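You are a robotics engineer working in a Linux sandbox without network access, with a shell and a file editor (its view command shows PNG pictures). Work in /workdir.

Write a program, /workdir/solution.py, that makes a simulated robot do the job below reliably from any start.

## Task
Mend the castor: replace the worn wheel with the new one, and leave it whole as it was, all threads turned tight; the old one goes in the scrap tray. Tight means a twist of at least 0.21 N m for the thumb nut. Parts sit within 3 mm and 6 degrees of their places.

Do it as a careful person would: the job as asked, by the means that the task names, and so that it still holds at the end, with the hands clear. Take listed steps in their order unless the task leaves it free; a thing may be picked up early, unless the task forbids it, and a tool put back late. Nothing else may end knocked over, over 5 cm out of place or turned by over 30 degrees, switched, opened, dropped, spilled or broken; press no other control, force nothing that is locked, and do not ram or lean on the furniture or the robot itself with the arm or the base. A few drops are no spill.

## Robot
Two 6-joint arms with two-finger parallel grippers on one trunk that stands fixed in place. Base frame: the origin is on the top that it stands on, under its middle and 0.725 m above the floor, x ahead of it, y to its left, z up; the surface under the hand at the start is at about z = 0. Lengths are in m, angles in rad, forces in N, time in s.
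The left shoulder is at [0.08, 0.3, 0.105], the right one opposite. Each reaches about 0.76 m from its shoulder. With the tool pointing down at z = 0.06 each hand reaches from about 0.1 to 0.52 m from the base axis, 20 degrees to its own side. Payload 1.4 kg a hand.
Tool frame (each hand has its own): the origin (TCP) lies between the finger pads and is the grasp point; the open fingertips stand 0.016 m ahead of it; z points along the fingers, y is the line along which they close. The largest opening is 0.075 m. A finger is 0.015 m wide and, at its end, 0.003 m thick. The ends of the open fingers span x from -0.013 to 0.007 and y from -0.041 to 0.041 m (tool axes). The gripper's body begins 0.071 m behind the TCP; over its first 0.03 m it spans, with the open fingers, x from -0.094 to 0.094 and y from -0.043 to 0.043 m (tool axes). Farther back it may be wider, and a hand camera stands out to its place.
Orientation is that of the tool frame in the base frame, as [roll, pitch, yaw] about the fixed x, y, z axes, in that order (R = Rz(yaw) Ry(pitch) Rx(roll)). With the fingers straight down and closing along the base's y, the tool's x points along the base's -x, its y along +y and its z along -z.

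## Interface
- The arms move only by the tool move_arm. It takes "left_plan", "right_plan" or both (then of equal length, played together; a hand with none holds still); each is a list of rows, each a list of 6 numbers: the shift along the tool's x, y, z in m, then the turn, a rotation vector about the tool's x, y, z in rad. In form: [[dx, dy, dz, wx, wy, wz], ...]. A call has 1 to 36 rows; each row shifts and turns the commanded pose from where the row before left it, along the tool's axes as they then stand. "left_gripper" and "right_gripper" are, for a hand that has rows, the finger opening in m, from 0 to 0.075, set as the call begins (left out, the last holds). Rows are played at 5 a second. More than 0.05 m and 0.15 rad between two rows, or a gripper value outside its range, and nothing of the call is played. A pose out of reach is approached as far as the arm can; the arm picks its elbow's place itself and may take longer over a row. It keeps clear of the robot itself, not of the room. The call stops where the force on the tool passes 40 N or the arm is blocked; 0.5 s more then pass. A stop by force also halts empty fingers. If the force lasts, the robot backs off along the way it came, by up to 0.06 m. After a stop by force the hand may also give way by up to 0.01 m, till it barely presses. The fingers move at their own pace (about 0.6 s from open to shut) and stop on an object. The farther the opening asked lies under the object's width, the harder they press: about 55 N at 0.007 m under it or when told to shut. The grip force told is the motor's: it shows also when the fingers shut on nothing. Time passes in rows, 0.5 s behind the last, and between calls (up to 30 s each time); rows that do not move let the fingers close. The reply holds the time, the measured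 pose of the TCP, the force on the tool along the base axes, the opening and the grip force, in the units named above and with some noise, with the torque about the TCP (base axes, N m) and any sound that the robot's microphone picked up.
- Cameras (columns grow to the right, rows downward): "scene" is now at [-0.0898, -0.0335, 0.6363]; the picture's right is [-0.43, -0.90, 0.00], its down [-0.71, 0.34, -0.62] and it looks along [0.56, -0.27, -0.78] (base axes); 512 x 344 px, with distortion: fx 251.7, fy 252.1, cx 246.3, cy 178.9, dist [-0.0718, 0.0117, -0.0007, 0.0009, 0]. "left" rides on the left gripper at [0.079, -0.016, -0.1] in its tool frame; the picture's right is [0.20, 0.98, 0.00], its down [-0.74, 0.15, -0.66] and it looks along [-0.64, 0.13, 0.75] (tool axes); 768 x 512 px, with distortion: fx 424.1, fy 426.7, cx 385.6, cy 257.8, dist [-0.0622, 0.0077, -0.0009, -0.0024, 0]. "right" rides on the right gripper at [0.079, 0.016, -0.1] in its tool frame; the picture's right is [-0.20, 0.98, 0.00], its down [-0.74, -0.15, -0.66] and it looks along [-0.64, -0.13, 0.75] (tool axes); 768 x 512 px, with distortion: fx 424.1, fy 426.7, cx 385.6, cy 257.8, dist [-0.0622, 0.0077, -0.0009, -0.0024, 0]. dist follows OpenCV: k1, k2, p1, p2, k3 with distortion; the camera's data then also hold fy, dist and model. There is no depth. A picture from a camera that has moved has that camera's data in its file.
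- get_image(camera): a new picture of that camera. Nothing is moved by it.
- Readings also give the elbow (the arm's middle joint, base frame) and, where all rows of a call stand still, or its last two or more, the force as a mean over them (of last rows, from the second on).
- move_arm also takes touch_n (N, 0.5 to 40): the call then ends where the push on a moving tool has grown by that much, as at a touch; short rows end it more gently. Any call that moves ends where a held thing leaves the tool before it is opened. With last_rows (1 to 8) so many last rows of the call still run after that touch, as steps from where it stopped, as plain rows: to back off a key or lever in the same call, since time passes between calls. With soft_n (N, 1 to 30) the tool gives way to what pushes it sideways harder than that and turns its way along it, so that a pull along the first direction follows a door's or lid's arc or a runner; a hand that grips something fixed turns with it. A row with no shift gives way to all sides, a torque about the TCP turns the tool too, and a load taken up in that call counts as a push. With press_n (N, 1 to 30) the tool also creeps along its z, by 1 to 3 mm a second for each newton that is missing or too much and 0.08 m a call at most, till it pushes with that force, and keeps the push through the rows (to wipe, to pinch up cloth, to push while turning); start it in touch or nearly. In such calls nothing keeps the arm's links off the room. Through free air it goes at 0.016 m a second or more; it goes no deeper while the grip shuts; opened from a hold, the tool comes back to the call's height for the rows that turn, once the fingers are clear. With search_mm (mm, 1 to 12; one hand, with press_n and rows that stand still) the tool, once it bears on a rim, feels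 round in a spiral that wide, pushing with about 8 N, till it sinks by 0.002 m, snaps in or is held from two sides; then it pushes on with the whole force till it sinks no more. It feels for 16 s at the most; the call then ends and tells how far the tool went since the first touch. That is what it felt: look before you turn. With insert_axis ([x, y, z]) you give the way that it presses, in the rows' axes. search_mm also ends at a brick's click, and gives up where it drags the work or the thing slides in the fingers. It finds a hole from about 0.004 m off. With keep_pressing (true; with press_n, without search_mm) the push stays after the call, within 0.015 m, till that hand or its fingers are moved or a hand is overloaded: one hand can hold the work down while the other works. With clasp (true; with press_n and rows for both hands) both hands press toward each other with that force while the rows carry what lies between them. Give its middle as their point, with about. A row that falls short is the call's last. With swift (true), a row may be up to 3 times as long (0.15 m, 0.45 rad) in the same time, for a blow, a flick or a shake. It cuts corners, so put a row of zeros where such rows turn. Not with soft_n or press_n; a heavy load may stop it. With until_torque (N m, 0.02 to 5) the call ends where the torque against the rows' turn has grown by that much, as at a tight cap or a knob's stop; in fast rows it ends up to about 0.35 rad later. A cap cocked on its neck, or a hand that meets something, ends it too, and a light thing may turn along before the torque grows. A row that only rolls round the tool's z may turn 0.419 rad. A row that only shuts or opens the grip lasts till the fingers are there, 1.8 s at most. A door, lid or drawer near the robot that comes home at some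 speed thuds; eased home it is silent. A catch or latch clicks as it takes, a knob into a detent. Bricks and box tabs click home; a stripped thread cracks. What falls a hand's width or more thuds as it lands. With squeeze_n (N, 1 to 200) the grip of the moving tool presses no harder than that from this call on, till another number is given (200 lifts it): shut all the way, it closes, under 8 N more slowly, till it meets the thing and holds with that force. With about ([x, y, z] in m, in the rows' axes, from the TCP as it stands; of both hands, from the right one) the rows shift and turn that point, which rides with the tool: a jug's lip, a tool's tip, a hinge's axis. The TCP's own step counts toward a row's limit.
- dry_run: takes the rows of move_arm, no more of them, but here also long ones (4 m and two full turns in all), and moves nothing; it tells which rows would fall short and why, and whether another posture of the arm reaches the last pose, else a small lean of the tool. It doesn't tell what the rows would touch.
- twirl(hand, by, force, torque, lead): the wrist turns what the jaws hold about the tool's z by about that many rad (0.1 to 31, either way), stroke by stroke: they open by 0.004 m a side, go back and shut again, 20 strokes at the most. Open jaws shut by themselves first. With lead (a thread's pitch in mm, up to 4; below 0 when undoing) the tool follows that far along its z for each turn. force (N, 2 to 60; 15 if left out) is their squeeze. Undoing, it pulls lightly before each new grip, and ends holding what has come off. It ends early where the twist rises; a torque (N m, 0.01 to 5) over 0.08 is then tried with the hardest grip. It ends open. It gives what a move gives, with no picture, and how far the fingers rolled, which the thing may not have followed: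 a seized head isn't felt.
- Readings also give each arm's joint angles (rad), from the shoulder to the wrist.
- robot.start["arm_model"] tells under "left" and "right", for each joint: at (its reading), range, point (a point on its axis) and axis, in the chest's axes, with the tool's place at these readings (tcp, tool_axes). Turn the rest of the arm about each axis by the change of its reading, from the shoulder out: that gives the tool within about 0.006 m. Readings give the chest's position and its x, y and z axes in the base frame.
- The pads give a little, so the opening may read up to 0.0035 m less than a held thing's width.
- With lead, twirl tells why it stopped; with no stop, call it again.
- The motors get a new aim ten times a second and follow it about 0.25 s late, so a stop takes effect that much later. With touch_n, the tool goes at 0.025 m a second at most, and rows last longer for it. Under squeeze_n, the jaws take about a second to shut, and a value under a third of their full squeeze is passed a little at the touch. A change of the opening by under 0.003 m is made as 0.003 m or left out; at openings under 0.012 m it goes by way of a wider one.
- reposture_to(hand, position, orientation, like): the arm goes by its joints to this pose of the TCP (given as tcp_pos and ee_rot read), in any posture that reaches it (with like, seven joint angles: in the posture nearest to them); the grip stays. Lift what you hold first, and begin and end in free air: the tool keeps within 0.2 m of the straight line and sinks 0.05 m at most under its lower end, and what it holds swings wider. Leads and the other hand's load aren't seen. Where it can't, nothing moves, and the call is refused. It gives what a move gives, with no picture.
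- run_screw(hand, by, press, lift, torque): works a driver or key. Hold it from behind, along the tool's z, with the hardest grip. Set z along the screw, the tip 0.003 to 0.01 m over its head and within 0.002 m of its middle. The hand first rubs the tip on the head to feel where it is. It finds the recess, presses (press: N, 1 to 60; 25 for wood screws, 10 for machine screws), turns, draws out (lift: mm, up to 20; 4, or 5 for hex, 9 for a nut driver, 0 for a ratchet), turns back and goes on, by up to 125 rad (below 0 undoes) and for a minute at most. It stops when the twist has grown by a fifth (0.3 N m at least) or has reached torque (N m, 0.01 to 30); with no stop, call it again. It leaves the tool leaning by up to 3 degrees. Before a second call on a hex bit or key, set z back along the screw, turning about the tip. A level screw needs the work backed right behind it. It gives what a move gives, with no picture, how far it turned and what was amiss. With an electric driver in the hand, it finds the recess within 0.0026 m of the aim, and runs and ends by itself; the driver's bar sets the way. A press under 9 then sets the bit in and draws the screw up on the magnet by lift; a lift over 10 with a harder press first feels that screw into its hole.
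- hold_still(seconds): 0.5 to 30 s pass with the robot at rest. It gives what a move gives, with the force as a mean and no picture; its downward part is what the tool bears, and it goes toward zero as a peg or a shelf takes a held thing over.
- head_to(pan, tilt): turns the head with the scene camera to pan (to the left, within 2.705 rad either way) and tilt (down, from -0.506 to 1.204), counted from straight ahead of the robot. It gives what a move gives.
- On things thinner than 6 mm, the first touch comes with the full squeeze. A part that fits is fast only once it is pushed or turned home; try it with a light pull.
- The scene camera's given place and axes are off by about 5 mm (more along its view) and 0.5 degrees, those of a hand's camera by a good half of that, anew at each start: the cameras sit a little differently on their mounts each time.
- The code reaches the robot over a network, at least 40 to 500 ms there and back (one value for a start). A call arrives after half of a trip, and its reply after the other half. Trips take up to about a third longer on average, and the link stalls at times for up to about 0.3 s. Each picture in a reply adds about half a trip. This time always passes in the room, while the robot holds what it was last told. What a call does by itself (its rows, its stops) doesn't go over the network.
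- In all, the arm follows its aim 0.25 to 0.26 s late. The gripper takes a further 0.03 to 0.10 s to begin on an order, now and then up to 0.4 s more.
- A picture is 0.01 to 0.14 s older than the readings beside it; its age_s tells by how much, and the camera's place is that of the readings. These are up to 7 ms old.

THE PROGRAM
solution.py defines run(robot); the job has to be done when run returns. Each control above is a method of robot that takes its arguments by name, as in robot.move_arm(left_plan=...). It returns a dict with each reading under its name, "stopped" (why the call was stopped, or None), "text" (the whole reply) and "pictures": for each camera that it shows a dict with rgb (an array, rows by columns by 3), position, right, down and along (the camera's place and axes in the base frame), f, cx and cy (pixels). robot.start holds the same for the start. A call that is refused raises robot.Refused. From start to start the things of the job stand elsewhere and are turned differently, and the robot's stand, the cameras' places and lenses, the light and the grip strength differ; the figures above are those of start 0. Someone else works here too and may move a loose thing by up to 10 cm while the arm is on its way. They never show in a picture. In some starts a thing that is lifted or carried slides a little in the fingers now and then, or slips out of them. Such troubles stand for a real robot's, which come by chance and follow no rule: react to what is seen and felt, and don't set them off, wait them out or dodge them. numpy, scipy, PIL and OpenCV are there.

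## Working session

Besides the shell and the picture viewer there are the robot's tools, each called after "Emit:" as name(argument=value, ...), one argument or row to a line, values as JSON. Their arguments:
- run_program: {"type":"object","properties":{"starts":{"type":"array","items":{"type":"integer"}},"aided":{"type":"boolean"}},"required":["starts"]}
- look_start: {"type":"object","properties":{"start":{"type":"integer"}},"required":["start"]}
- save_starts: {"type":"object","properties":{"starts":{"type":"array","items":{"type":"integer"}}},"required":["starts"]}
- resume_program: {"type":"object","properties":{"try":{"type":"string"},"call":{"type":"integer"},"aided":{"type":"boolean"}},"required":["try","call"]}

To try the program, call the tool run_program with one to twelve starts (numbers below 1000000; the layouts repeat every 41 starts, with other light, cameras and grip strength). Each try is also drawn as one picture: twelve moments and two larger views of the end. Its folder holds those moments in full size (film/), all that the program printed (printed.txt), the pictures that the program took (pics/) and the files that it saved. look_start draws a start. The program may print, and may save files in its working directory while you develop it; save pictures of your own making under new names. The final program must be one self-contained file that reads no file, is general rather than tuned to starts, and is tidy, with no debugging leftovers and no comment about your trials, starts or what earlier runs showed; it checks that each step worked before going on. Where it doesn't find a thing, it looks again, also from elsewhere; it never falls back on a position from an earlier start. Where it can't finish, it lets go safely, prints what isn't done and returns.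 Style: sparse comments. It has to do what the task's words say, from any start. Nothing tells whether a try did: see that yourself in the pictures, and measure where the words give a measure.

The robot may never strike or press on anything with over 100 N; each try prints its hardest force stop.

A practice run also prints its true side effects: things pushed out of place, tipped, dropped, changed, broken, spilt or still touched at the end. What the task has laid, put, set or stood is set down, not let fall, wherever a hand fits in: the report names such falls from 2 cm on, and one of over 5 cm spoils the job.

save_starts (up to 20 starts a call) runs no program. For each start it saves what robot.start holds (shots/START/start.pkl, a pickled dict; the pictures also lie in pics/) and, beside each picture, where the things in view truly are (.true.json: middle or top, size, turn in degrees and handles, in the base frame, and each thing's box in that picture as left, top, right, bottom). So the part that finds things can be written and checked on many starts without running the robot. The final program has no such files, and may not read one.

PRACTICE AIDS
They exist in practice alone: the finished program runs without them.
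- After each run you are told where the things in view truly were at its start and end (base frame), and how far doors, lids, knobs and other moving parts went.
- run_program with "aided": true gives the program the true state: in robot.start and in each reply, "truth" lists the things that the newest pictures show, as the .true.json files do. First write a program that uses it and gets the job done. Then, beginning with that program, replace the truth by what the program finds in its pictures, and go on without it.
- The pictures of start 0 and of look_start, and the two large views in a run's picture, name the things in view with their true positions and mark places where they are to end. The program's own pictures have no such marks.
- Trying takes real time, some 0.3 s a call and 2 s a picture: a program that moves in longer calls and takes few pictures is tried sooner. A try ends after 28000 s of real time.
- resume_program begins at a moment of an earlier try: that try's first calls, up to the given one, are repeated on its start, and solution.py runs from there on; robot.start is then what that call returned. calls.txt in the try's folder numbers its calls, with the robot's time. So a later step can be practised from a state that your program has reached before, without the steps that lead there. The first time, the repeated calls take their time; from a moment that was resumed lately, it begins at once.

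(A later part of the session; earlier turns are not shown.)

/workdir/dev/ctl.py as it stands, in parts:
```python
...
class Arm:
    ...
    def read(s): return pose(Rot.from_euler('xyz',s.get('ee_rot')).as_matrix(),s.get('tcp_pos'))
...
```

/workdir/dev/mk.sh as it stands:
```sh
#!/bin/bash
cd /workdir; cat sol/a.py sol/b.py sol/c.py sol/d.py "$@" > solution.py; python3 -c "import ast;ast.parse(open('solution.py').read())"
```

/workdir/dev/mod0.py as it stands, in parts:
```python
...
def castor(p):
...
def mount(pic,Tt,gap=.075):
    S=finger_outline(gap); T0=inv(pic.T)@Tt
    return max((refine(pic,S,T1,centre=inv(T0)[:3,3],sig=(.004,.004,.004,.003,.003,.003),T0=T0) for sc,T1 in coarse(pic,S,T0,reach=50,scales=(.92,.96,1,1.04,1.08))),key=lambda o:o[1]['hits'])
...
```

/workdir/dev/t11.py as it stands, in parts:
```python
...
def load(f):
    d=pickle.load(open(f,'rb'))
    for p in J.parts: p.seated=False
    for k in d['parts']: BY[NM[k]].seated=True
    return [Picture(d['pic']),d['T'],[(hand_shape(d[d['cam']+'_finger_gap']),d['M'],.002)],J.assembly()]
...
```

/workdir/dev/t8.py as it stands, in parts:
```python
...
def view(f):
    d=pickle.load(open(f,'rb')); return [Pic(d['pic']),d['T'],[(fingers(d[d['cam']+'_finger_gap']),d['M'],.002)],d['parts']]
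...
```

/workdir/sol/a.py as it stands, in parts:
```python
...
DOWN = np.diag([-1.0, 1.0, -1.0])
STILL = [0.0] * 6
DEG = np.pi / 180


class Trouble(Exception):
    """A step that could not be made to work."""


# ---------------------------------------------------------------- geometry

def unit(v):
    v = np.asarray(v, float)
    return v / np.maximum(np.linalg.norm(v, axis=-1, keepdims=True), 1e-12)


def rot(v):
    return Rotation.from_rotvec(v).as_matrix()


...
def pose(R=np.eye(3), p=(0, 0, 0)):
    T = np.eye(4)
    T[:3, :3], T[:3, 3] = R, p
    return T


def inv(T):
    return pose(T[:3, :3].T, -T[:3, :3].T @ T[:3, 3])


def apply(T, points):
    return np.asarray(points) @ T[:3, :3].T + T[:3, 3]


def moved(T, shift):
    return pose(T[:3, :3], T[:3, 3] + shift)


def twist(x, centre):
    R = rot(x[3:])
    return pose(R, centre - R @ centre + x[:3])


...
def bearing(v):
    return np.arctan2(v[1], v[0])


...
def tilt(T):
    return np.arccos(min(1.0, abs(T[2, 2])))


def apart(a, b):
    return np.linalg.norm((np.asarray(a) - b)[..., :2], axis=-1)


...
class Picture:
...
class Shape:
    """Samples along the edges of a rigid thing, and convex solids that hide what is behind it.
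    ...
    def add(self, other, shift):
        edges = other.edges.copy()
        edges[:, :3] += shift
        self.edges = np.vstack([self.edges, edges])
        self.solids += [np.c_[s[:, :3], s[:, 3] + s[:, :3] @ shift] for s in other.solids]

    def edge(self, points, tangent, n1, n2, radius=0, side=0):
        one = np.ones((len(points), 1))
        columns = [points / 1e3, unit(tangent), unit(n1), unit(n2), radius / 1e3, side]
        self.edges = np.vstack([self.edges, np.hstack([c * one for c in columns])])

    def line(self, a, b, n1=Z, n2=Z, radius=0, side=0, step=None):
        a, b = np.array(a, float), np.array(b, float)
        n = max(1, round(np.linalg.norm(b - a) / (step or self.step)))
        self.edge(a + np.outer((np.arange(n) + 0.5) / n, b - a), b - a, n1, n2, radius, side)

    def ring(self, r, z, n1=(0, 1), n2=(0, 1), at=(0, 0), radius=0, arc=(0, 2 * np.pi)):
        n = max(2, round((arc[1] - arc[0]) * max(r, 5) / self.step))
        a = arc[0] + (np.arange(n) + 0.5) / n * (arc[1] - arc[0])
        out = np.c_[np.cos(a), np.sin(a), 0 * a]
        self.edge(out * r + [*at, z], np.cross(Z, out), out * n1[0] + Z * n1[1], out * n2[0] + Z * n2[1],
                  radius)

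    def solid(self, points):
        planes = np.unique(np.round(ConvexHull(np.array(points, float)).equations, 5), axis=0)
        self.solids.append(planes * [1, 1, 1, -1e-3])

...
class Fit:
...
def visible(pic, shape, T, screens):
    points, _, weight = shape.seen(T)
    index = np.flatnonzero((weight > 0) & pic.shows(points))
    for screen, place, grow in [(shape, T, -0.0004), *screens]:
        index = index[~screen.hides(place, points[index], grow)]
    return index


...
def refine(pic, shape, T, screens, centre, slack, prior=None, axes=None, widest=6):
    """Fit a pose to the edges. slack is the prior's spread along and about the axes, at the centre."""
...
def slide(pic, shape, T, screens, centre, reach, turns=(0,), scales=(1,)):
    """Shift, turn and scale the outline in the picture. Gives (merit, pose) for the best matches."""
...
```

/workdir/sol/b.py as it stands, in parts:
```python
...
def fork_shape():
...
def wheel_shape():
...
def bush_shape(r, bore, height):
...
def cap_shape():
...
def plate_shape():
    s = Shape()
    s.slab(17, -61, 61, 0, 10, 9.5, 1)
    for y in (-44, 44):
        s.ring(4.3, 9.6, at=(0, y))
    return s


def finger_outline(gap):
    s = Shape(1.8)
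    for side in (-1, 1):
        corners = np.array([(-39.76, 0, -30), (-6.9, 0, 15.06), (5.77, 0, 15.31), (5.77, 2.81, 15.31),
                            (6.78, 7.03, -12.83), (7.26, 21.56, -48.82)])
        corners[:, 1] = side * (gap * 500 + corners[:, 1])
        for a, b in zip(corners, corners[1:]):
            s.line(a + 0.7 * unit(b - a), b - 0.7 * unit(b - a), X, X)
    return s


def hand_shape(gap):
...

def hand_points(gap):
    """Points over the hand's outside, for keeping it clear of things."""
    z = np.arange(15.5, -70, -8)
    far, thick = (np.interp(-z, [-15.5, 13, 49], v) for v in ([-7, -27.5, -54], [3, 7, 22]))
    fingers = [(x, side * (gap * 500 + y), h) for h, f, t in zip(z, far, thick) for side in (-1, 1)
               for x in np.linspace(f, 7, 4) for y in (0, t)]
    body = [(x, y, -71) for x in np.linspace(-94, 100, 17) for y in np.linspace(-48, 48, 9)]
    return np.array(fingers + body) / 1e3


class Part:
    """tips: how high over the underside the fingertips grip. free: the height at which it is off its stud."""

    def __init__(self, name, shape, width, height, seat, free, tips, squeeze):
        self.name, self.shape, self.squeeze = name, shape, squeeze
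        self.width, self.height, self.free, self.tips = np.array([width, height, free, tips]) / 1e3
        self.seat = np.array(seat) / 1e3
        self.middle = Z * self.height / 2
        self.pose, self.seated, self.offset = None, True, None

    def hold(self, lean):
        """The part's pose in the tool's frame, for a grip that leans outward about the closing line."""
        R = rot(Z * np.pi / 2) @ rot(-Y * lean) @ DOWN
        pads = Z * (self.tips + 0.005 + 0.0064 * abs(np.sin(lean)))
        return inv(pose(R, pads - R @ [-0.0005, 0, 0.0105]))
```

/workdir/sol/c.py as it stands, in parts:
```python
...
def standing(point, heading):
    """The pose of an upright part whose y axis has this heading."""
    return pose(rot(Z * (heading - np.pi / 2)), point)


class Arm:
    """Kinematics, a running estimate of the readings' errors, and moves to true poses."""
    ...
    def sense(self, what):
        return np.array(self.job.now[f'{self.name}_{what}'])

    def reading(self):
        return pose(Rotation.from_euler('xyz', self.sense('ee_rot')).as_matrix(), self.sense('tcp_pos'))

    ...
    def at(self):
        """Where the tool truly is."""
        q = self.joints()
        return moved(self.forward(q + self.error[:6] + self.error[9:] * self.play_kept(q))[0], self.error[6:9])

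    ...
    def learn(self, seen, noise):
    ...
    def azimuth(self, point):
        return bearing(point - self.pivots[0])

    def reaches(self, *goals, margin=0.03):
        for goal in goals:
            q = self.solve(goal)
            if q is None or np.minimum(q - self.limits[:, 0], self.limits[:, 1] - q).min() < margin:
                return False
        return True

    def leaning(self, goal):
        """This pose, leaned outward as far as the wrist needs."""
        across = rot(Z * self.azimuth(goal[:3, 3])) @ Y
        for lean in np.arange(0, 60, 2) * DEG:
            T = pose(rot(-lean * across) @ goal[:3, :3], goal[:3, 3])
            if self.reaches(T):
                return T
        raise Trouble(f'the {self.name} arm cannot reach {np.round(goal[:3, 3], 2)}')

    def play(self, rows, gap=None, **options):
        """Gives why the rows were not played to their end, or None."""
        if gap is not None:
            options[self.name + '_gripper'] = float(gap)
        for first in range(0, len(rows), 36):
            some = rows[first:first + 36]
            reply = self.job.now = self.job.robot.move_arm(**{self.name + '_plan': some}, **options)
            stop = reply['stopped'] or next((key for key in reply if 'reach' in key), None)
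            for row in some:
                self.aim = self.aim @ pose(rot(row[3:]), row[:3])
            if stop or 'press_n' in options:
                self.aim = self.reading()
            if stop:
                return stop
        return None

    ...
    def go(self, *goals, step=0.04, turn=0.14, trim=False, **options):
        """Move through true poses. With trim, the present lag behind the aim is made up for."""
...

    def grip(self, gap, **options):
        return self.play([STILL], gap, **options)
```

View /workdir/pics/m.png

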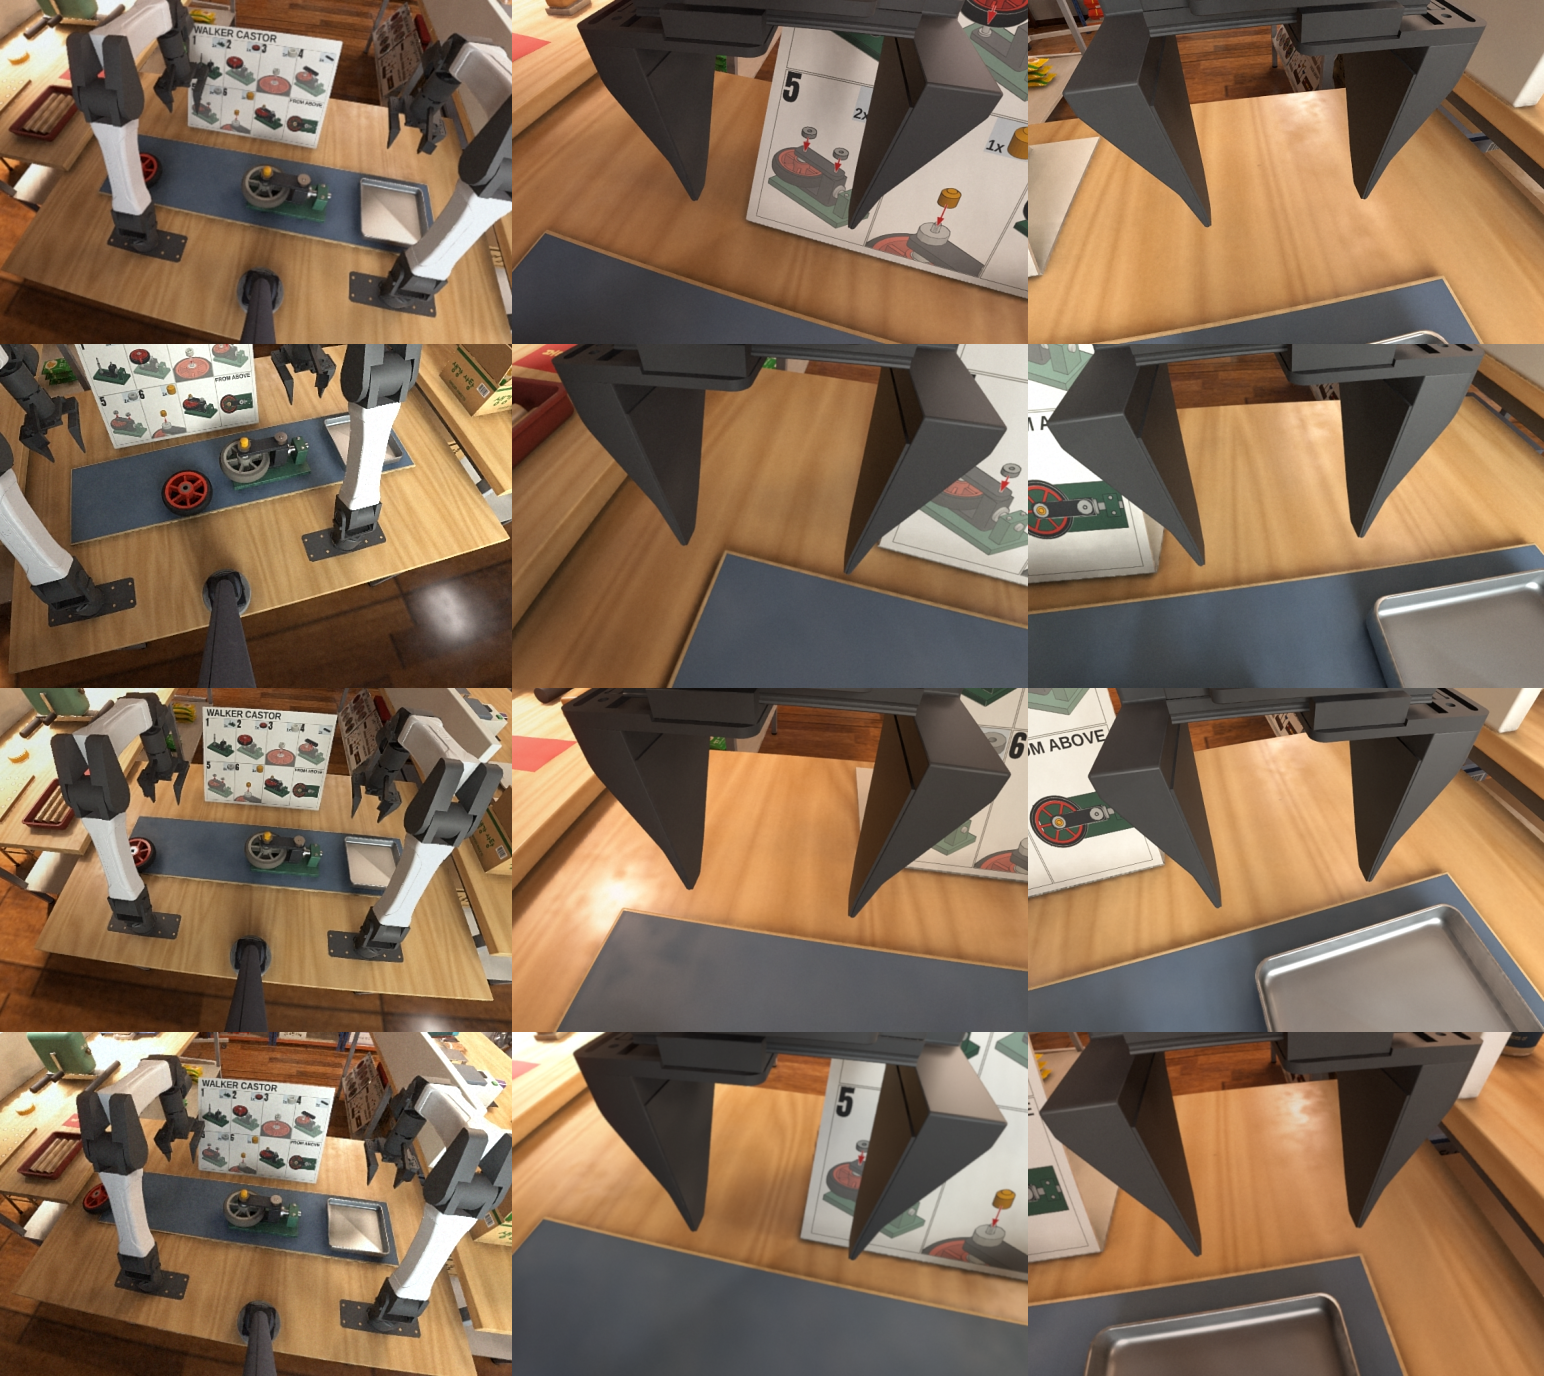

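```bash
cd /workdir; python3 - <<'E'
import cv2,numpy as np,pickle
ims=[]
for s in (3,6,10,17):
    st=pickle.load(open(f'shots/{s}/start.pkl','rb'))
    ims.append(st['pictures']['right']['rgb'][::-1,::-1,::-1][256:])
a=np.vstack([np.hstack(ims[:2]),np.hstack(ims[2:])])
cv2.imwrite('pics/m.png',a)
print(st['arm_model']['right']['range'])
E
ls runs/009_start0 runs/009_start0/pics | head -80; grep -n "park wheel\|parked wheel\|parked high" runs/009_start0/printed.txt; grep -n "def mount\|def calib" -A16 dev/ctl.py | head -50
```

```text
[[-2.58309, 3.01942], [-1.53589, 2.05949], [0.0, 0.0], [0.03491, 3.05433], [-1.53589, 1.53589], [0.03491, 3.10669], [-2.05949, 2.05949]]
runs/009_start0:
calls.txt
film
film.png
pics
printed.txt
solution.py

runs/009_start0/pics:
000_left.json
000_left.png
000_right.json
000_right.png
000_scene.json
000_scene.png
```

View /workdir/pics/m.png

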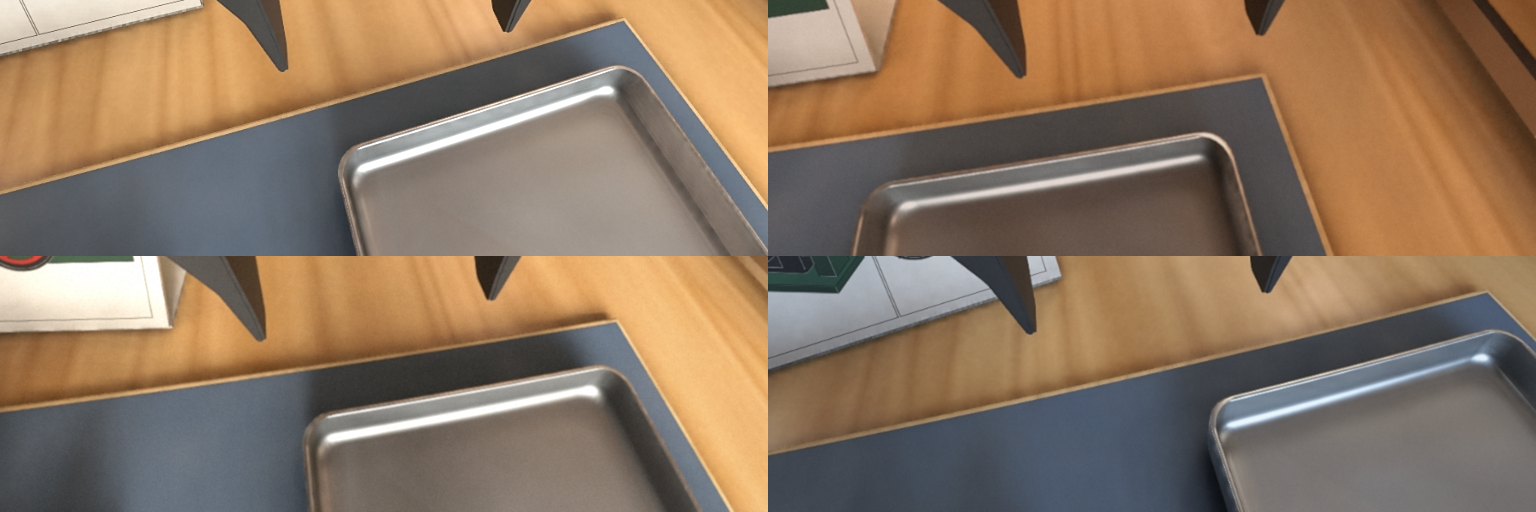

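```bash
cd /workdir; cp -r sol sol_v1; python3 - <<'E'
s=open('sol/b.py').read()
i=s.index('def hand_points'); 
s=s[:i]+'''def hand_points(gap):
    """Points over the hand's outside, for keeping it clear of things."""
    z = np.arange(15.5, -58, -8)
    far, thick = (np.interp(-z, [-15.5, 13, 49], v) for v in ([-7, -27.5, -54], [3, 7, 22]))
    fingers = [(x, side * (gap * 500 + y), h) for h, f, t in zip(z, far, thick) for side in (-1, 1)
               for x in np.linspace(f, 7, 5) for y in (0, t)]
    rail = [(x, y, -57) for x in np.linspace(-60, 10, 8) for y in np.linspace(-80, 80, 17)]
    body = [(x, y, -71) for x in np.linspace(-94, 100, 20) for y in np.linspace(-48, 48, 10)]
    return np.array(fingers + rail + body) / 1e3


class Thing:
    """Something that lies on the table. turns: the turns about its axis that look different."""

    def __init__(self, name, shape, radius, height, turns=(0,)):
        self.name, self.shape, self.turns = name, shape, np.array(turns) * DEG
        self.radius, self.height = radius / 1e3, height / 1e3
        self.middle = Z * self.height / 2
        self.pose, self.seated = None, False

    def stances(self):
        """The ways it may lie, likeliest first: its poses over the ground under its middle."""
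        return [[pose(rot(Z * turn)) for turn in self.turns]]


class Part(Thing):
    """A part of the castor. tips: how high over its underside the fingertips grip it."""

    def __init__(self, name, shape, radius, height, width, seat, tips, squeeze, turns=(0,)):
        super().__init__(name, shape, radius, height, turns)
        self.width, self.tips, self.squeeze = width / 1e3, tips / 1e3, squeeze
        self.seat = np.array(seat) / 1e3
        self.free = 0.1187 if seat[1] < -80 else 0.1276
        self.gap = self.width + 0.016
        self.seated, self.offset = True, None

    def hold(self, lean):
        """The part's pose in the tool's frame, for a grip that leans outward about the closing line."""
        R = rot(Z * np.pi / 2) @ rot(-Y * lean) @ DOWN
        pads = Z * (self.tips + 0.005 + 0.0064 * abs(np.sin(lean)))
        return inv(pose(R, pads - R @ PADS))


class Wheel(Part):
    def __init__(self, name):
        super().__init__(name, wheel_shape(), 62, 44, 36, (0, 0, 37), 32, 45)

    def stances(self):
        tilts = [rot(rot(Z * a) @ X * 14 * DEG) for a in np.arange(8) * np.pi / 4]
        return super().stances() + [[pose(R, self.middle - R @ self.middle) for R in tilts]]
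'''
s=s.replace('''def finger_outline''','''def tray_shape():
    s = Shape(4)
    for k, out in enumerate((X, Y, -X, -Y)):
        along = np.cross(Z, out)
        s.line(84.5 * out - 72 * along + 27.5 * Z, 84.5 * out + 72 * along + 27.5 * Z)
        s.ring(12.5, 27.5, at=72 * (out + along)[:2], arc=(k * np.pi / 2, (k + 1) * np.pi / 2))
        s.solid([r * out + t * along + z * Z for r in (80, 84) for t in (-80, 80) for z in (0, 27)])
    return s


def finger_outline''')
open('sol/b.py','w').write(s)
s=open('sol/a.py').read()
s=s.replace("DEG = np.pi / 180\n","DEG = np.pi / 180\nPADS = np.array([-0.0005, 0, 0.0105])\n")
s=s.replace('''class Trouble(Exception):
    """A step that could not be made to work."""
''','''class Trouble(Exception):
    """A step that did not work."""


class Slipped(Trouble):
    """The part has left the fingers."""
''')
open('sol/a.py','w').write(s)
s=open('sol/c.py').read()
i=s.index('    def leaning'); k=s.index('    def play(')
s=s[:i]+'''    def leaning(self, goal, pivot=None):
        """This pose, leaned outward as far as the wrist needs."""
        pivot = apply(goal, PADS) if pivot is None else pivot
        across = rot(Z * self.azimuth(pivot)) @ Y
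        for lean in np.r_[0:8, 8:60:2] * DEG:
            T = twist(np.r_[0, 0, 0, -lean * across], pivot) @ goal
            if self.reaches(T):
                return T
        raise Trouble(f'the {self.name} arm cannot reach {np.round(goal[:3, 3], 2)}')

    def overlook(self, point, distance, yaw=0):
        """A pose that points at this place from above."""
        R = rot(Z * (self.azimuth(point) + yaw)) @ DOWN
        return self.leaning(pose(R, point + Z * distance), point)

'''+s[k:]
s=s.replace('''            if stop or 'press_n' in options:
                self.aim = self.reading()
''','''            if stop or 'press_n' in options:
                self.aim = self.reading()
            if self.load and self.sense('finger_gap') < self.load.width - 0.007:
                raise Slipped(f'the {self.load.name} slipped out of the fingers')
''')
s=s.replace('''    def grip(self, gap, **options):
        return self.play([STILL], gap, **options)
''','''    def settle(self, goal, tolerance=0.001):
        for _ in range(3):
            self.go(goal, step=0.006, trim=True)
            if np.abs(self.at() - goal)[:3, 3].max() < tolerance:
                break

    def shut(self, squeeze):
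        self.play([STILL] * 2, 0, squeeze_n=squeeze)

    def open(self, gap):
        self.load = None
        self.play([STILL], gap)

    def holding(self):
        """Where the held part is."""
        return self.at() @ self.load.offset
''')
open('sol/c.py','w').write(s)
E
cat > sol/d.py <<'E'
# ---------------------------------------------------------------- seeing

class View:
    """A picture with the transform from the base frame to its camera, and what blocks the sight."""

    def __init__(self, pic, T, screens):
        self.pic, self.T, self.screens = pic, T, screens


class Bench:
    """What is known about the things and the hands, kept up to date by looking."""

    def __init__(self, robot):
        self.robot, self.now = robot, robot.start
        self.arms = self.left, self.right = Arm(self, 'left'), Arm(self, 'right')
        self.fork, self.castor = fork_shape(), None
        nut = bush_shape(14.7, 4.25, 13.75)
        self.cap = Part('cap', cap_shape(), 9, 15, 18, (0, 0, 119), 1.5, 25)
        self.axle_nut = Part('axle nut', nut, 15, 14, 29.5, (0, 0, 104), 2, 28)
        self.rear_nut = Part('rear nut', nut, 15, 14, 29.5, (0, -88, 104), 2, 28)
        self.plate = Part('side plate', plate_shape(), 62, 10, 34, (0, -44, 94), 1.5, 40, range(0, 180, 12))
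        self.spacer = Part('spacer', bush_shape(11, 6.35, 12.1), 11, 12, 22, (0, 0, 81), 2, 25)
        self.worn, self.new = Wheel('worn wheel'), Wheel('new wheel')
        self.new.seated = False
        self.tray = Thing('scrap tray', tray_shape(), 100, 28, range(0, 90, 10))
        self.parts = [self.cap, self.axle_nut, self.rear_nut, self.plate, self.spacer, self.worn, self.new]

    def assembly(self, without=None):
        shape = Shape()
        shape.add(self.fork, np.zeros(3))
        for part in self.parts:
            if part.seated and part is not without:
                shape.add(part.shape, part.seat)
        return shape

    def lying(self, without=None):
        return [t for t in [self.tray, *self.parts] if t.pose is not None and t is not without]

    def obstacles(self, without=None):
        return [(self.assembly(without), self.castor)] + [(t.shape, t.pose) for t in self.lying(without)]

    def on_board(self, point):
        """How far this place lies inside the board's edge."""
        x, y, _ = apply(inv(self.castor), point)
        return min(0.115 - abs(x - 0.02), 0.46 - abs(y))

    def ground(self, point):
        return np.array([point[0], point[1], 0.0086 if self.on_board(point) > 0 else 0])

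    def picture(self, camera):
        return Picture(self.robot.get_image(camera=camera)['pictures'][camera])

    def measure_mount(self, arm, pic):
        """Find the hand camera's place on the hand by the outline of the open fingers."""
        shape, told = finger_outline(0.075), inv(pic.pose) @ arm.reading()
        starts = slide(pic, shape, told, [], np.zeros(3), 50, scales=(0.92, 0.96, 1, 1.04, 1.08))
        slack = [0.004] * 3 + [0.003] * 3
        fit = max((refine(pic, shape, S, [], np.zeros(3), slack, told) for _, S in starts),
                  key=lambda f: f.hits)
        arm.mount = fit.pose
        return fit.score > 0.5

    def measure_castor(self, pic):
        """Find the castor in a scene picture, starting from what is yellow like its cap."""
        r, g, b = cv2.GaussianBlur(pic.rgb.astype(np.float32), (0, 0), 1).transpose(2, 0, 1)
        yellow = (np.minimum(0.8 * r, g) - b) / (r + g + 60)
        yellow -= cv2.GaussianBlur(yellow, (0, 0), 5)
        rows, columns = np.nonzero(yellow == cv2.dilate(yellow, np.ones((9, 9))))
        shape, centre, spots, starts = self.assembly(), np.array([0, -0.04, 0.08]), [], []
        for k in np.argsort(-yellow[rows, columns])[:60]:
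            ray = pic.pose[:3, :3] @ pic.ray((columns[k], rows[k]))
            point = pic.pose[:3, 3] + ray * (0.127 - pic.pose[2, 3]) / min(ray[2], -0.01)
            if 0.1 < point[0] < 0.45 and abs(point[1]) < 0.4:
                spots.append(point * [1, 1, 0])
        for point in spots[:4]:
            for heading in np.arange(0, 360, 8) * DEG:
                T = inv(pic.pose) @ standing(point, heading)
                starts += slide(pic, shape, T, [], centre, 6)[:1]
        slack, axes = [0.01, 0.01, 0.002, 0.005, 0.005, 0.1], pic.pose[:3, :3].T
        fits = [refine(pic, shape, S, [], centre, slack, axes=axes, widest=2.5)
                for _, S in sorted(starts, key=lambda s: -s[0])[:4]]
        fit = self.fit = max(fits, key=lambda f: f.hits, default=None)
        if fit and fit.score > 0.45:
            T = pic.pose @ fit.pose
            self.castor = standing(apply(T, Z * 0.08) * [1, 1, 0], bearing(T[:3, 1]))
            return View(pic, fit.pose @ inv(self.castor), [])

    def look(self, arm, without=None):
        """Take a hand picture; measure the held part, and the hand's place by the castor."""
        pic, hand = self.picture(arm.name), hand_shape(arm.sense('finger_gap'))
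        screens = [(hand, arm.mount, 0.0015)]
        if arm.load:
            self.measure_load(arm, pic, [(hand, arm.mount, 0.0006)])
            screens.append((arm.load.shape, arm.mount @ arm.load.offset, 0.002))
        self.measure_hand(arm, pic, screens, self.assembly(without))
        return View(pic, arm.mount @ inv(arm.at()), screens)

    def measure_load(self, arm, pic, screens):
        part, axes = arm.load, arm.mount[:3, :3]
        up, middle = unit(part.offset[:3, 2] * [1, 0, 1]), apply(part.offset, part.middle) * [1, 0, 1]
        squared = np.array([-Y, np.cross(Y, up), up]).T
        T = arm.mount @ pose(squared, middle - squared @ part.middle)
        slack = np.array([0.001, 0.0004, 0.001, 0.01, 0.03, 0.01])
        fit = refine(pic, part.shape, T, screens, part.middle, slack, axes=axes, widest=2.5)
        for _, start in slide(pic, part.shape, T, screens, part.middle, 36, scales=(0.94, 1, 1.06)):
            other = refine(pic, part.shape, start, screens, part.middle, slack * [6, 1, 6, 1, 6, 1], T, axes)
            if other.hits > 1.12 * fit.hits + 2:
                fit = other
        part.offset, part.fit = inv(arm.mount) @ fit.pose, fit

    def measure_hand(self, arm, pic, screens, shape):
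        T, centre, fits = arm.mount @ inv(arm.at()) @ self.castor, (0, -0.04, 0.08), []
        if arm.seen_at is not None:
            fits.append(refine(pic, shape, T, screens, centre, [0.004] * 3 + [0.015] * 3))
        if not fits or fits[0].score < 0.55 and len(visible(pic, shape, T, screens)) > 300:
            reach = 50 if fits else 110
            starts = slide(pic, shape, T, screens, centre, reach, np.arange(-8, 9, 2) * DEG, (0.93, 1, 1.07))
            fits += [refine(pic, shape, S, screens, centre, [0.01] * 3 + [0.1] * 3) for _, S in starts]
        fit = arm.fit = max(fits, key=lambda f: f.hits, default=Fit(T, None))
        if fit.score > 0.5 and fit.hits > 40:
            camera = self.castor @ inv(fit.pose)
            seen = camera @ arm.mount
            G = np.kron(np.eye(2), camera[:3, :3])
            G[:3, 3:] = np.cross(np.eye(3), seen[:3, 3] - apply(self.castor, centre)) @ camera[:3, :3]
            doubt = 4 + (250 / fit.hits) ** 2
            arm.learn(seen, doubt * G @ fit.cov @ G.T + np.diag([5e-5] * 3 + [5e-4] * 3) ** 2)

    def screens(self, view, thing):
        return view.screens + [(shape, view.T @ T, 0.001) for shape, T in self.obstacles(thing)]

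    def match(self, view, thing, guesses, reach, scales=(1,)):
        """The pose near one of the guesses at which the thing shows best, or None."""
        screens, eye, starts = self.screens(view, thing), inv(view.T)[:3, 3], []
        for guess in guesses:
            middle = apply(guess, thing.middle)
            for merit, S in slide(view.pic, thing.shape, view.T @ guess, screens, thing.middle, reach,
                                  scales=scales):
                ray = apply(inv(view.T) @ S, thing.middle) - eye
                level = eye + ray * (middle[2] - eye[2]) / ray[2]
                if all(apart(level, t.pose[:3, 3]) > 0.012 for t in self.lying(thing) if t is not self.tray):
                    starts.append((merit, moved(guess, eye + ray - middle), moved(guess, level - middle)))
        swing = 0.15 if isinstance(thing, Wheel) else 0.03
        slack, fits = [0.02, 0.02, 0.003, swing, swing, 0.2], []
        for _, start, prior in sorted(starts, key=lambda s: -s[0])[:8]:
            fit = refine(view.pic, thing.shape, view.T @ start, screens, thing.middle, slack, view.T @ prior,
                         view.T[:3, :3])
            if fit.score > 0.45 and fit.hits > 0.2 * thing.shape.seen(fit.pose)[2].sum():
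                fits.append(fit)
        fit = thing.fit = max(fits, key=lambda f: f.hits * f.score, default=None)
        return fit and inv(view.T) @ fit.pose

    def locate(self, view, thing):
        """Measure a lying thing where it is expected."""
        found = self.match(view, thing, [thing.pose], 36, (0.96, 1, 1.04))
        if found is not None:
            thing.pose = found
        return found is not None

    def search(self, view, thing):
        """Look for a thing all over the table in this view."""
        pic, eye, spots = view.pic, inv(view.T), []
        step = 32 if isinstance(thing, Wheel) and pic.size[0] < 600 else 80
        for u in np.arange(step / 2, pic.size[0], step):
            for v in np.arange(step / 2, pic.size[1], step):
                ray = eye[:3, :3] @ pic.ray((u, v))
                point = eye[:3, 3] + ray * (thing.middle[2] - eye[2, 3]) / min(ray[2], -0.01)
                x, y, _ = apply(inv(self.castor), point)
                if -0.3 < x < 0.2 and abs(y) < 0.6 and apart(point, eye[:3, 3]) < 3 * eye[2, 3]:
                    spots.append(self.ground(point))
        best = None
        for stances in thing.stances():
            found = self.match(view, thing, [moved(S, p) for p in spots for S in stances], step // 2 + 6)
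            if found is not None and (best is None or thing.fit.score > best[0]):
                best = thing.fit.score, found
            if best and best[0] > 0.65:
                break
        if best:
            thing.pose = best[1]
        return best is not None


E
cat > dev/t13.py <<'E'
import pickle,glob,sys,json,time
exec(''.join(open('/workdir/sol/%s.py'%k).read() for k in 'abcd'))
np.set_printoptions(suppress=True,linewidth=200)
for s in map(int,sys.argv[1:]):
    class R: start=pickle.load(open('/workdir/shots/%d/start.pkl'%s,'rb'))
    j=Bench(R); T={t['name']:t for t in (lambda d:d if isinstance(d,list) else d['things'])(json.load(open('/workdir/shots/%d/pics/000_scene.true.json'%s)))}
    t0=time.time(); out=[s]
    for a in j.arms:
        pic=Picture(R.start['pictures'][a.name]); ok=j.measure_mount(a,pic); d=inv(a.mount)@inv(pic.pose)@a.reading(); out+=[ok,np.round(d[:3,3]*1e3,1)]
    t1=time.time(); v=j.measure_castor(Picture(R.start['pictures']['scene'])); t2=time.time()
    out+=['castor %.2f'%j.fit.score]
    if v:
        out+=[np.round((j.castor[:3,3]-T['worn wheel']['centre'])[:2]*1e3,1),round(bearing(j.castor[:3,0])/DEG,1)]
        for th,n in((j.new,'new wheel'),(j.tray,'scrap tray')):
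            ok=j.search(v,th); out+=[n[:3],ok]
            if ok: out+=['%.2f'%(th.fit.score if th.fit else 0),np.round((apply(th.pose,th.middle)-T[n]['centre'])*1e3) if n in T else '??',round(tilt(th.pose)/DEG)]
    print(*out,'t %.1f %.1f %.1f'%(t1-t0,t2-t1,time.time()-t2),flush=True)
E
python3 dev/t13.py 0 1 2 3 6 18
```

```text
0 True [ 0.6 -2.9 -3.1] True [-2.3  0.6 -1.7] castor 0.64 [-3.3  2.4] 0.3 new True 0.65 [-5.  3.  2.] 9 scr True 0.54 [214. 317.  -1.] 3 t 1.1 6.3 2.4
1 True [ 0.5  1.4 -3.1] True [ 1.8  1.5 -2.6] castor 0.62 [1.8 9.1] 0.3 new False scr True 0.86 [ 9.  7. -7.] 3 t 0.9 6.5 14.0
2 True [-4.2 -0.8  1.4] True [ 1.8 -2.1  1.5] castor 0.71 [4.7 1.7] 0.1 new True 0.77 [4. 2. 0.] 0 scr True 0.68 [ 19. 169.  -1.] 1 t 0.7 6.7 14.5
3 True [-2.1 -0.3  0.2] True [ 5.7  6.4 -4.5] castor 0.63 [ 5.3 11. ] 0.2 new True 0.00 [ 1.  8. -0.] 8 scr True 0.77 [ 7. 12. -1.] 2 t 0.6 6.5 11.9
6 True [ 0.4  0.9 -1.4] True [ 1.3 -1.5  1.8] castor 0.64 [ 8.2 -4.2] -0.7 new True 0.00 [18. 10. -6.] 13 scr True 0.93 [ 6. -4. -2.] 3 t 0.9 6.8 11.7
18 True [-2.3 -0.4 -0.2] True [ 2.7 -1.5  0.4] castor 0.64 [ 4.7 -6.1] -0.1 new False scr True 0.79 [ 2. -5.  1.] 2 t 0.6 6.4 13.0
```

```bash
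cd /workdir; sed -i "s/for th,n in((j.new,'new wheel'),(j.tray,'scrap tray')):/for th,n in():/" dev/t13.py; (python3 dev/t13.py $(seq 4 23) > /tmp/o1 &  python3 dev/t13.py $(seq 24 43) 82 83 > /tmp/o2; wait); cat /tmp/o1 /tmp/o2
```

```text
4 True [-1.8  2.9  2.2] True [-2.9 -1.   5.2] castor 0.57 [-0.4 -1.5] -0.4 t 0.7 5.9 0.0
5 True [ 0.2 -5.  -0.3] True [-1.5  2.4 -0.7] castor 0.68 [-0.9  0.2] -0.5 t 0.6 6.7 0.0
6 True [ 0.4  0.9 -1.4] True [ 1.3 -1.5  1.8] castor 0.64 [ 8.2 -4.2] -0.7 t 0.8 8.1 0.0
7 True [ 1.7 -0.4  1.9] True [ 2.8  1.6 -1.5] castor 0.65 [9.7 7.4] -0.1 t 0.6 6.1 0.0
8 True [ 4.3 -0.6 -7. ] True [-1.3 -0.7  3.9] castor 0.71 [-0.3  2.3] 0.3 t 0.7 6.5 0.0
9 True [ 1.1 -4.2 -3.3] True [-1.1 -0.3  2.8] castor 0.56 [-6.6  1.7] -1.0 t 0.7 7.2 0.0
10 True [ 4.7 -0.6 -1.6] True [ 2.7 -1.9 -4.3] castor 0.66 [3.6 2.2] 0.0 t 0.6 6.0 0.0
11 True [-0.8  5.   0.5] True [ 7.2  1.7 -5.9] castor 0.57 [4.4 0.4] -1.0 t 0.8 6.9 0.0
12 True [-2.3 -0.3  2.7] True [-1.4 -0.5 -1.9] castor 0.66 [-0.8  5.7] 0.0 t 0.8 5.9 0.0
13 True [-3.3  2.3 -0.1] True [ 3.3 -2.5  0.3] castor 0.66 [-1.5 -4. ] 0.2 t 1.0 5.8 0.0
14 True [-4.3  0.1  2.9] True [-2.7  0.   5.2] castor 0.58 [-1.9 -6.2] -0.5 t 0.8 5.9 0.0
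15 True [-1.3 -1.5  1.2] True [-2.2 -1.5  0.8] castor 0.66 [-2.9 -3.7] -0.3 t 0.8 5.9 0.0
16 True [ 0.7  0.3 -1.6] True [0.2 3.5 2.4] castor 0.66 [-3.4 -2.3] -0.4 t 0.6 6.0 0.0
17 True [ 2.  -0.2 -3.2] True [-0.1 -0.2 -0.5] castor 0.65 [-2.8  0.7] 0.2 t 0.6 6.1 0.0
18 True [-2.3 -0.4 -0.2] True [ 2.7 -1.5  0.4] castor 0.64 [ 4.7 -6.1] -0.1 t 0.6 6.6 0.0
19 True [ 1.5  2.3 -3.3] True [ 2.3 -1.3 -1.2] castor 0.71 [4.5 0.2] -0.0 t 0.6 6.4 0.0
20 True [ 0.9 -0.6  1.5] True [-0.9 -0.2  4.3] castor 0.60 [9.1 1.5] -0.1 t 0.8 6.5 0.0
21 True [ 1.9 -1.2 -0.9] True [-7.5  0.5  6.1] castor 0.62 [0.6 0.6] -0.1 t 0.6 6.7 0.0
22 True [ 0.3 -0.3  0.8] True [ 2.8  2.  -4. ] castor 0.58 [ 0.4 10.2] 0.1 t 0.7 7.2 0.0
23 True [ 0.4 -2.7  0.7] True [-2.  -1.7  1.7] castor 0.67 [1.5 1.6] 0.2 t 0.7 6.0 0.0
24 True [-3.5  1.5  5.3] True [-6.1  2.   6.2] castor 0.71 [1.5 3. ] -0.1 t 0.7 6.8 0.0
25 True [ 0.1 -2.6  0.5] True [ 1.4  0.6 -0.3] castor 0.61 [5.1 6.8] -0.1 t 0.7 6.3 0.0
26 True [-2.7  1.2  3.7] True [-2.7 -0.4  2.8] castor 0.62 [3.9 6.5] 0.0 t 0.7 6.6 0.0
27 True [-2.2  2.   0.4] True [-2.6  4.1  0.9] castor 0.61 [2.1 8.4] -0.3 t 0.6 6.5 0.0
28 True [ 4.2 -3.4 -2. ] True [ 5.7  1.4 -2. ] castor 0.61 [9.7 5.2] -0.5 t 0.7 6.4 0.0
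29 True [ 1.2 -3.2 -3.2] True [0.9 1.8 2.9] castor 0.62 [0.5 1.4] 0.1 t 0.6 7.2 0.0
30 True [-5.   2.7  2.3] True [-1.  -2.5  1.4] castor 0.63 [7.3 3.4] -0.1 t 0.6 6.4 0.0
31 True [ 2.7 -2.4  1.4] True [ 0.8  1.6 -2.4] castor 0.66 [2.2 1.8] -0.3 t 0.7 6.5 0.0
32 True [-1.1  1.2 -4.5] True [-3.7 -6.2  1.1] castor 0.71 [7.7 4.1] 0.1 t 0.8 6.4 0.0
33 True [ 2.8 -0.3 -1.5] True [ 1.1  0.  -2.7] castor 0.60 [ 3.1 -5. ] 0.0 t 0.6 6.5 0.0
34 True [-4.3 -0.4  1.6] True [-1.7  0.5 -1.5] castor 0.64 [ 1.1 -7.6] 0.0 t 0.7 6.1 0.0
35 True [-0.4 -1.3  1.1] True [-5.9 -0.9  3.4] castor 0.63 [ 5.8 -1.2] -0.2 t 0.6 6.3 0.0
36 True [-4.7  3.7  2.5] True [-0.4  1.3  0.3] castor 0.72 [0.2 2.4] -0.1 t 0.6 5.8 0.0
37 True [-0.  -4.4  2.7] True [3.4 1.6 1.7] castor 0.57 [-3.7  4.3] -0.6 t 0.7 5.8 0.0
38 True [-1.8 -0.6  4.2] True [ 1.8 -1.7 -1.9] castor 0.64 [-5.8  1.9] -0.2 t 0.6 6.0 0.0
39 True [-0.1 -1.4  0.3] True [ 0.7  0.8 -2.7] castor 0.68 [-3.   0.3] 0.0 t 0.7 6.6 0.0
40 True [-5.2  2.1  1.6] True [ 0.1 -4.9 -2.3] castor 0.63 [6.4 3. ] -0.1 t 1.0 6.8 0.0
41 True [ 2.6  3.4 -0.3] True [ 4.9  2.6 -2.2] castor 0.66 [3.3 4.1] 0.0 t 0.9 5.9 0.0
42 True [ 5.5 -0.4 -1.5] True [-3.3  1.2 -2.3] castor 0.53 [6.4 9.1] -0.9 t 0.6 6.3 0.0
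43 True [-3.7  2.1  5.3] True [-4.9 -0.2  3.3] castor 0.65 [3.2 2.7] -0.5 t 0.8 7.1 0.0
82 True [ 4.3 -4.5  0.3] True [2.  1.4 0.9] castor 0.71 [2.6 7.9] 0.4 t 0.6 6.0 0.0
83 True [1.3 1.9 1.1] True [-0.5 -1.7  3.1] castor 0.66 [-7.4  1.6] -0.2 t 0.6 5.9 0.0
```

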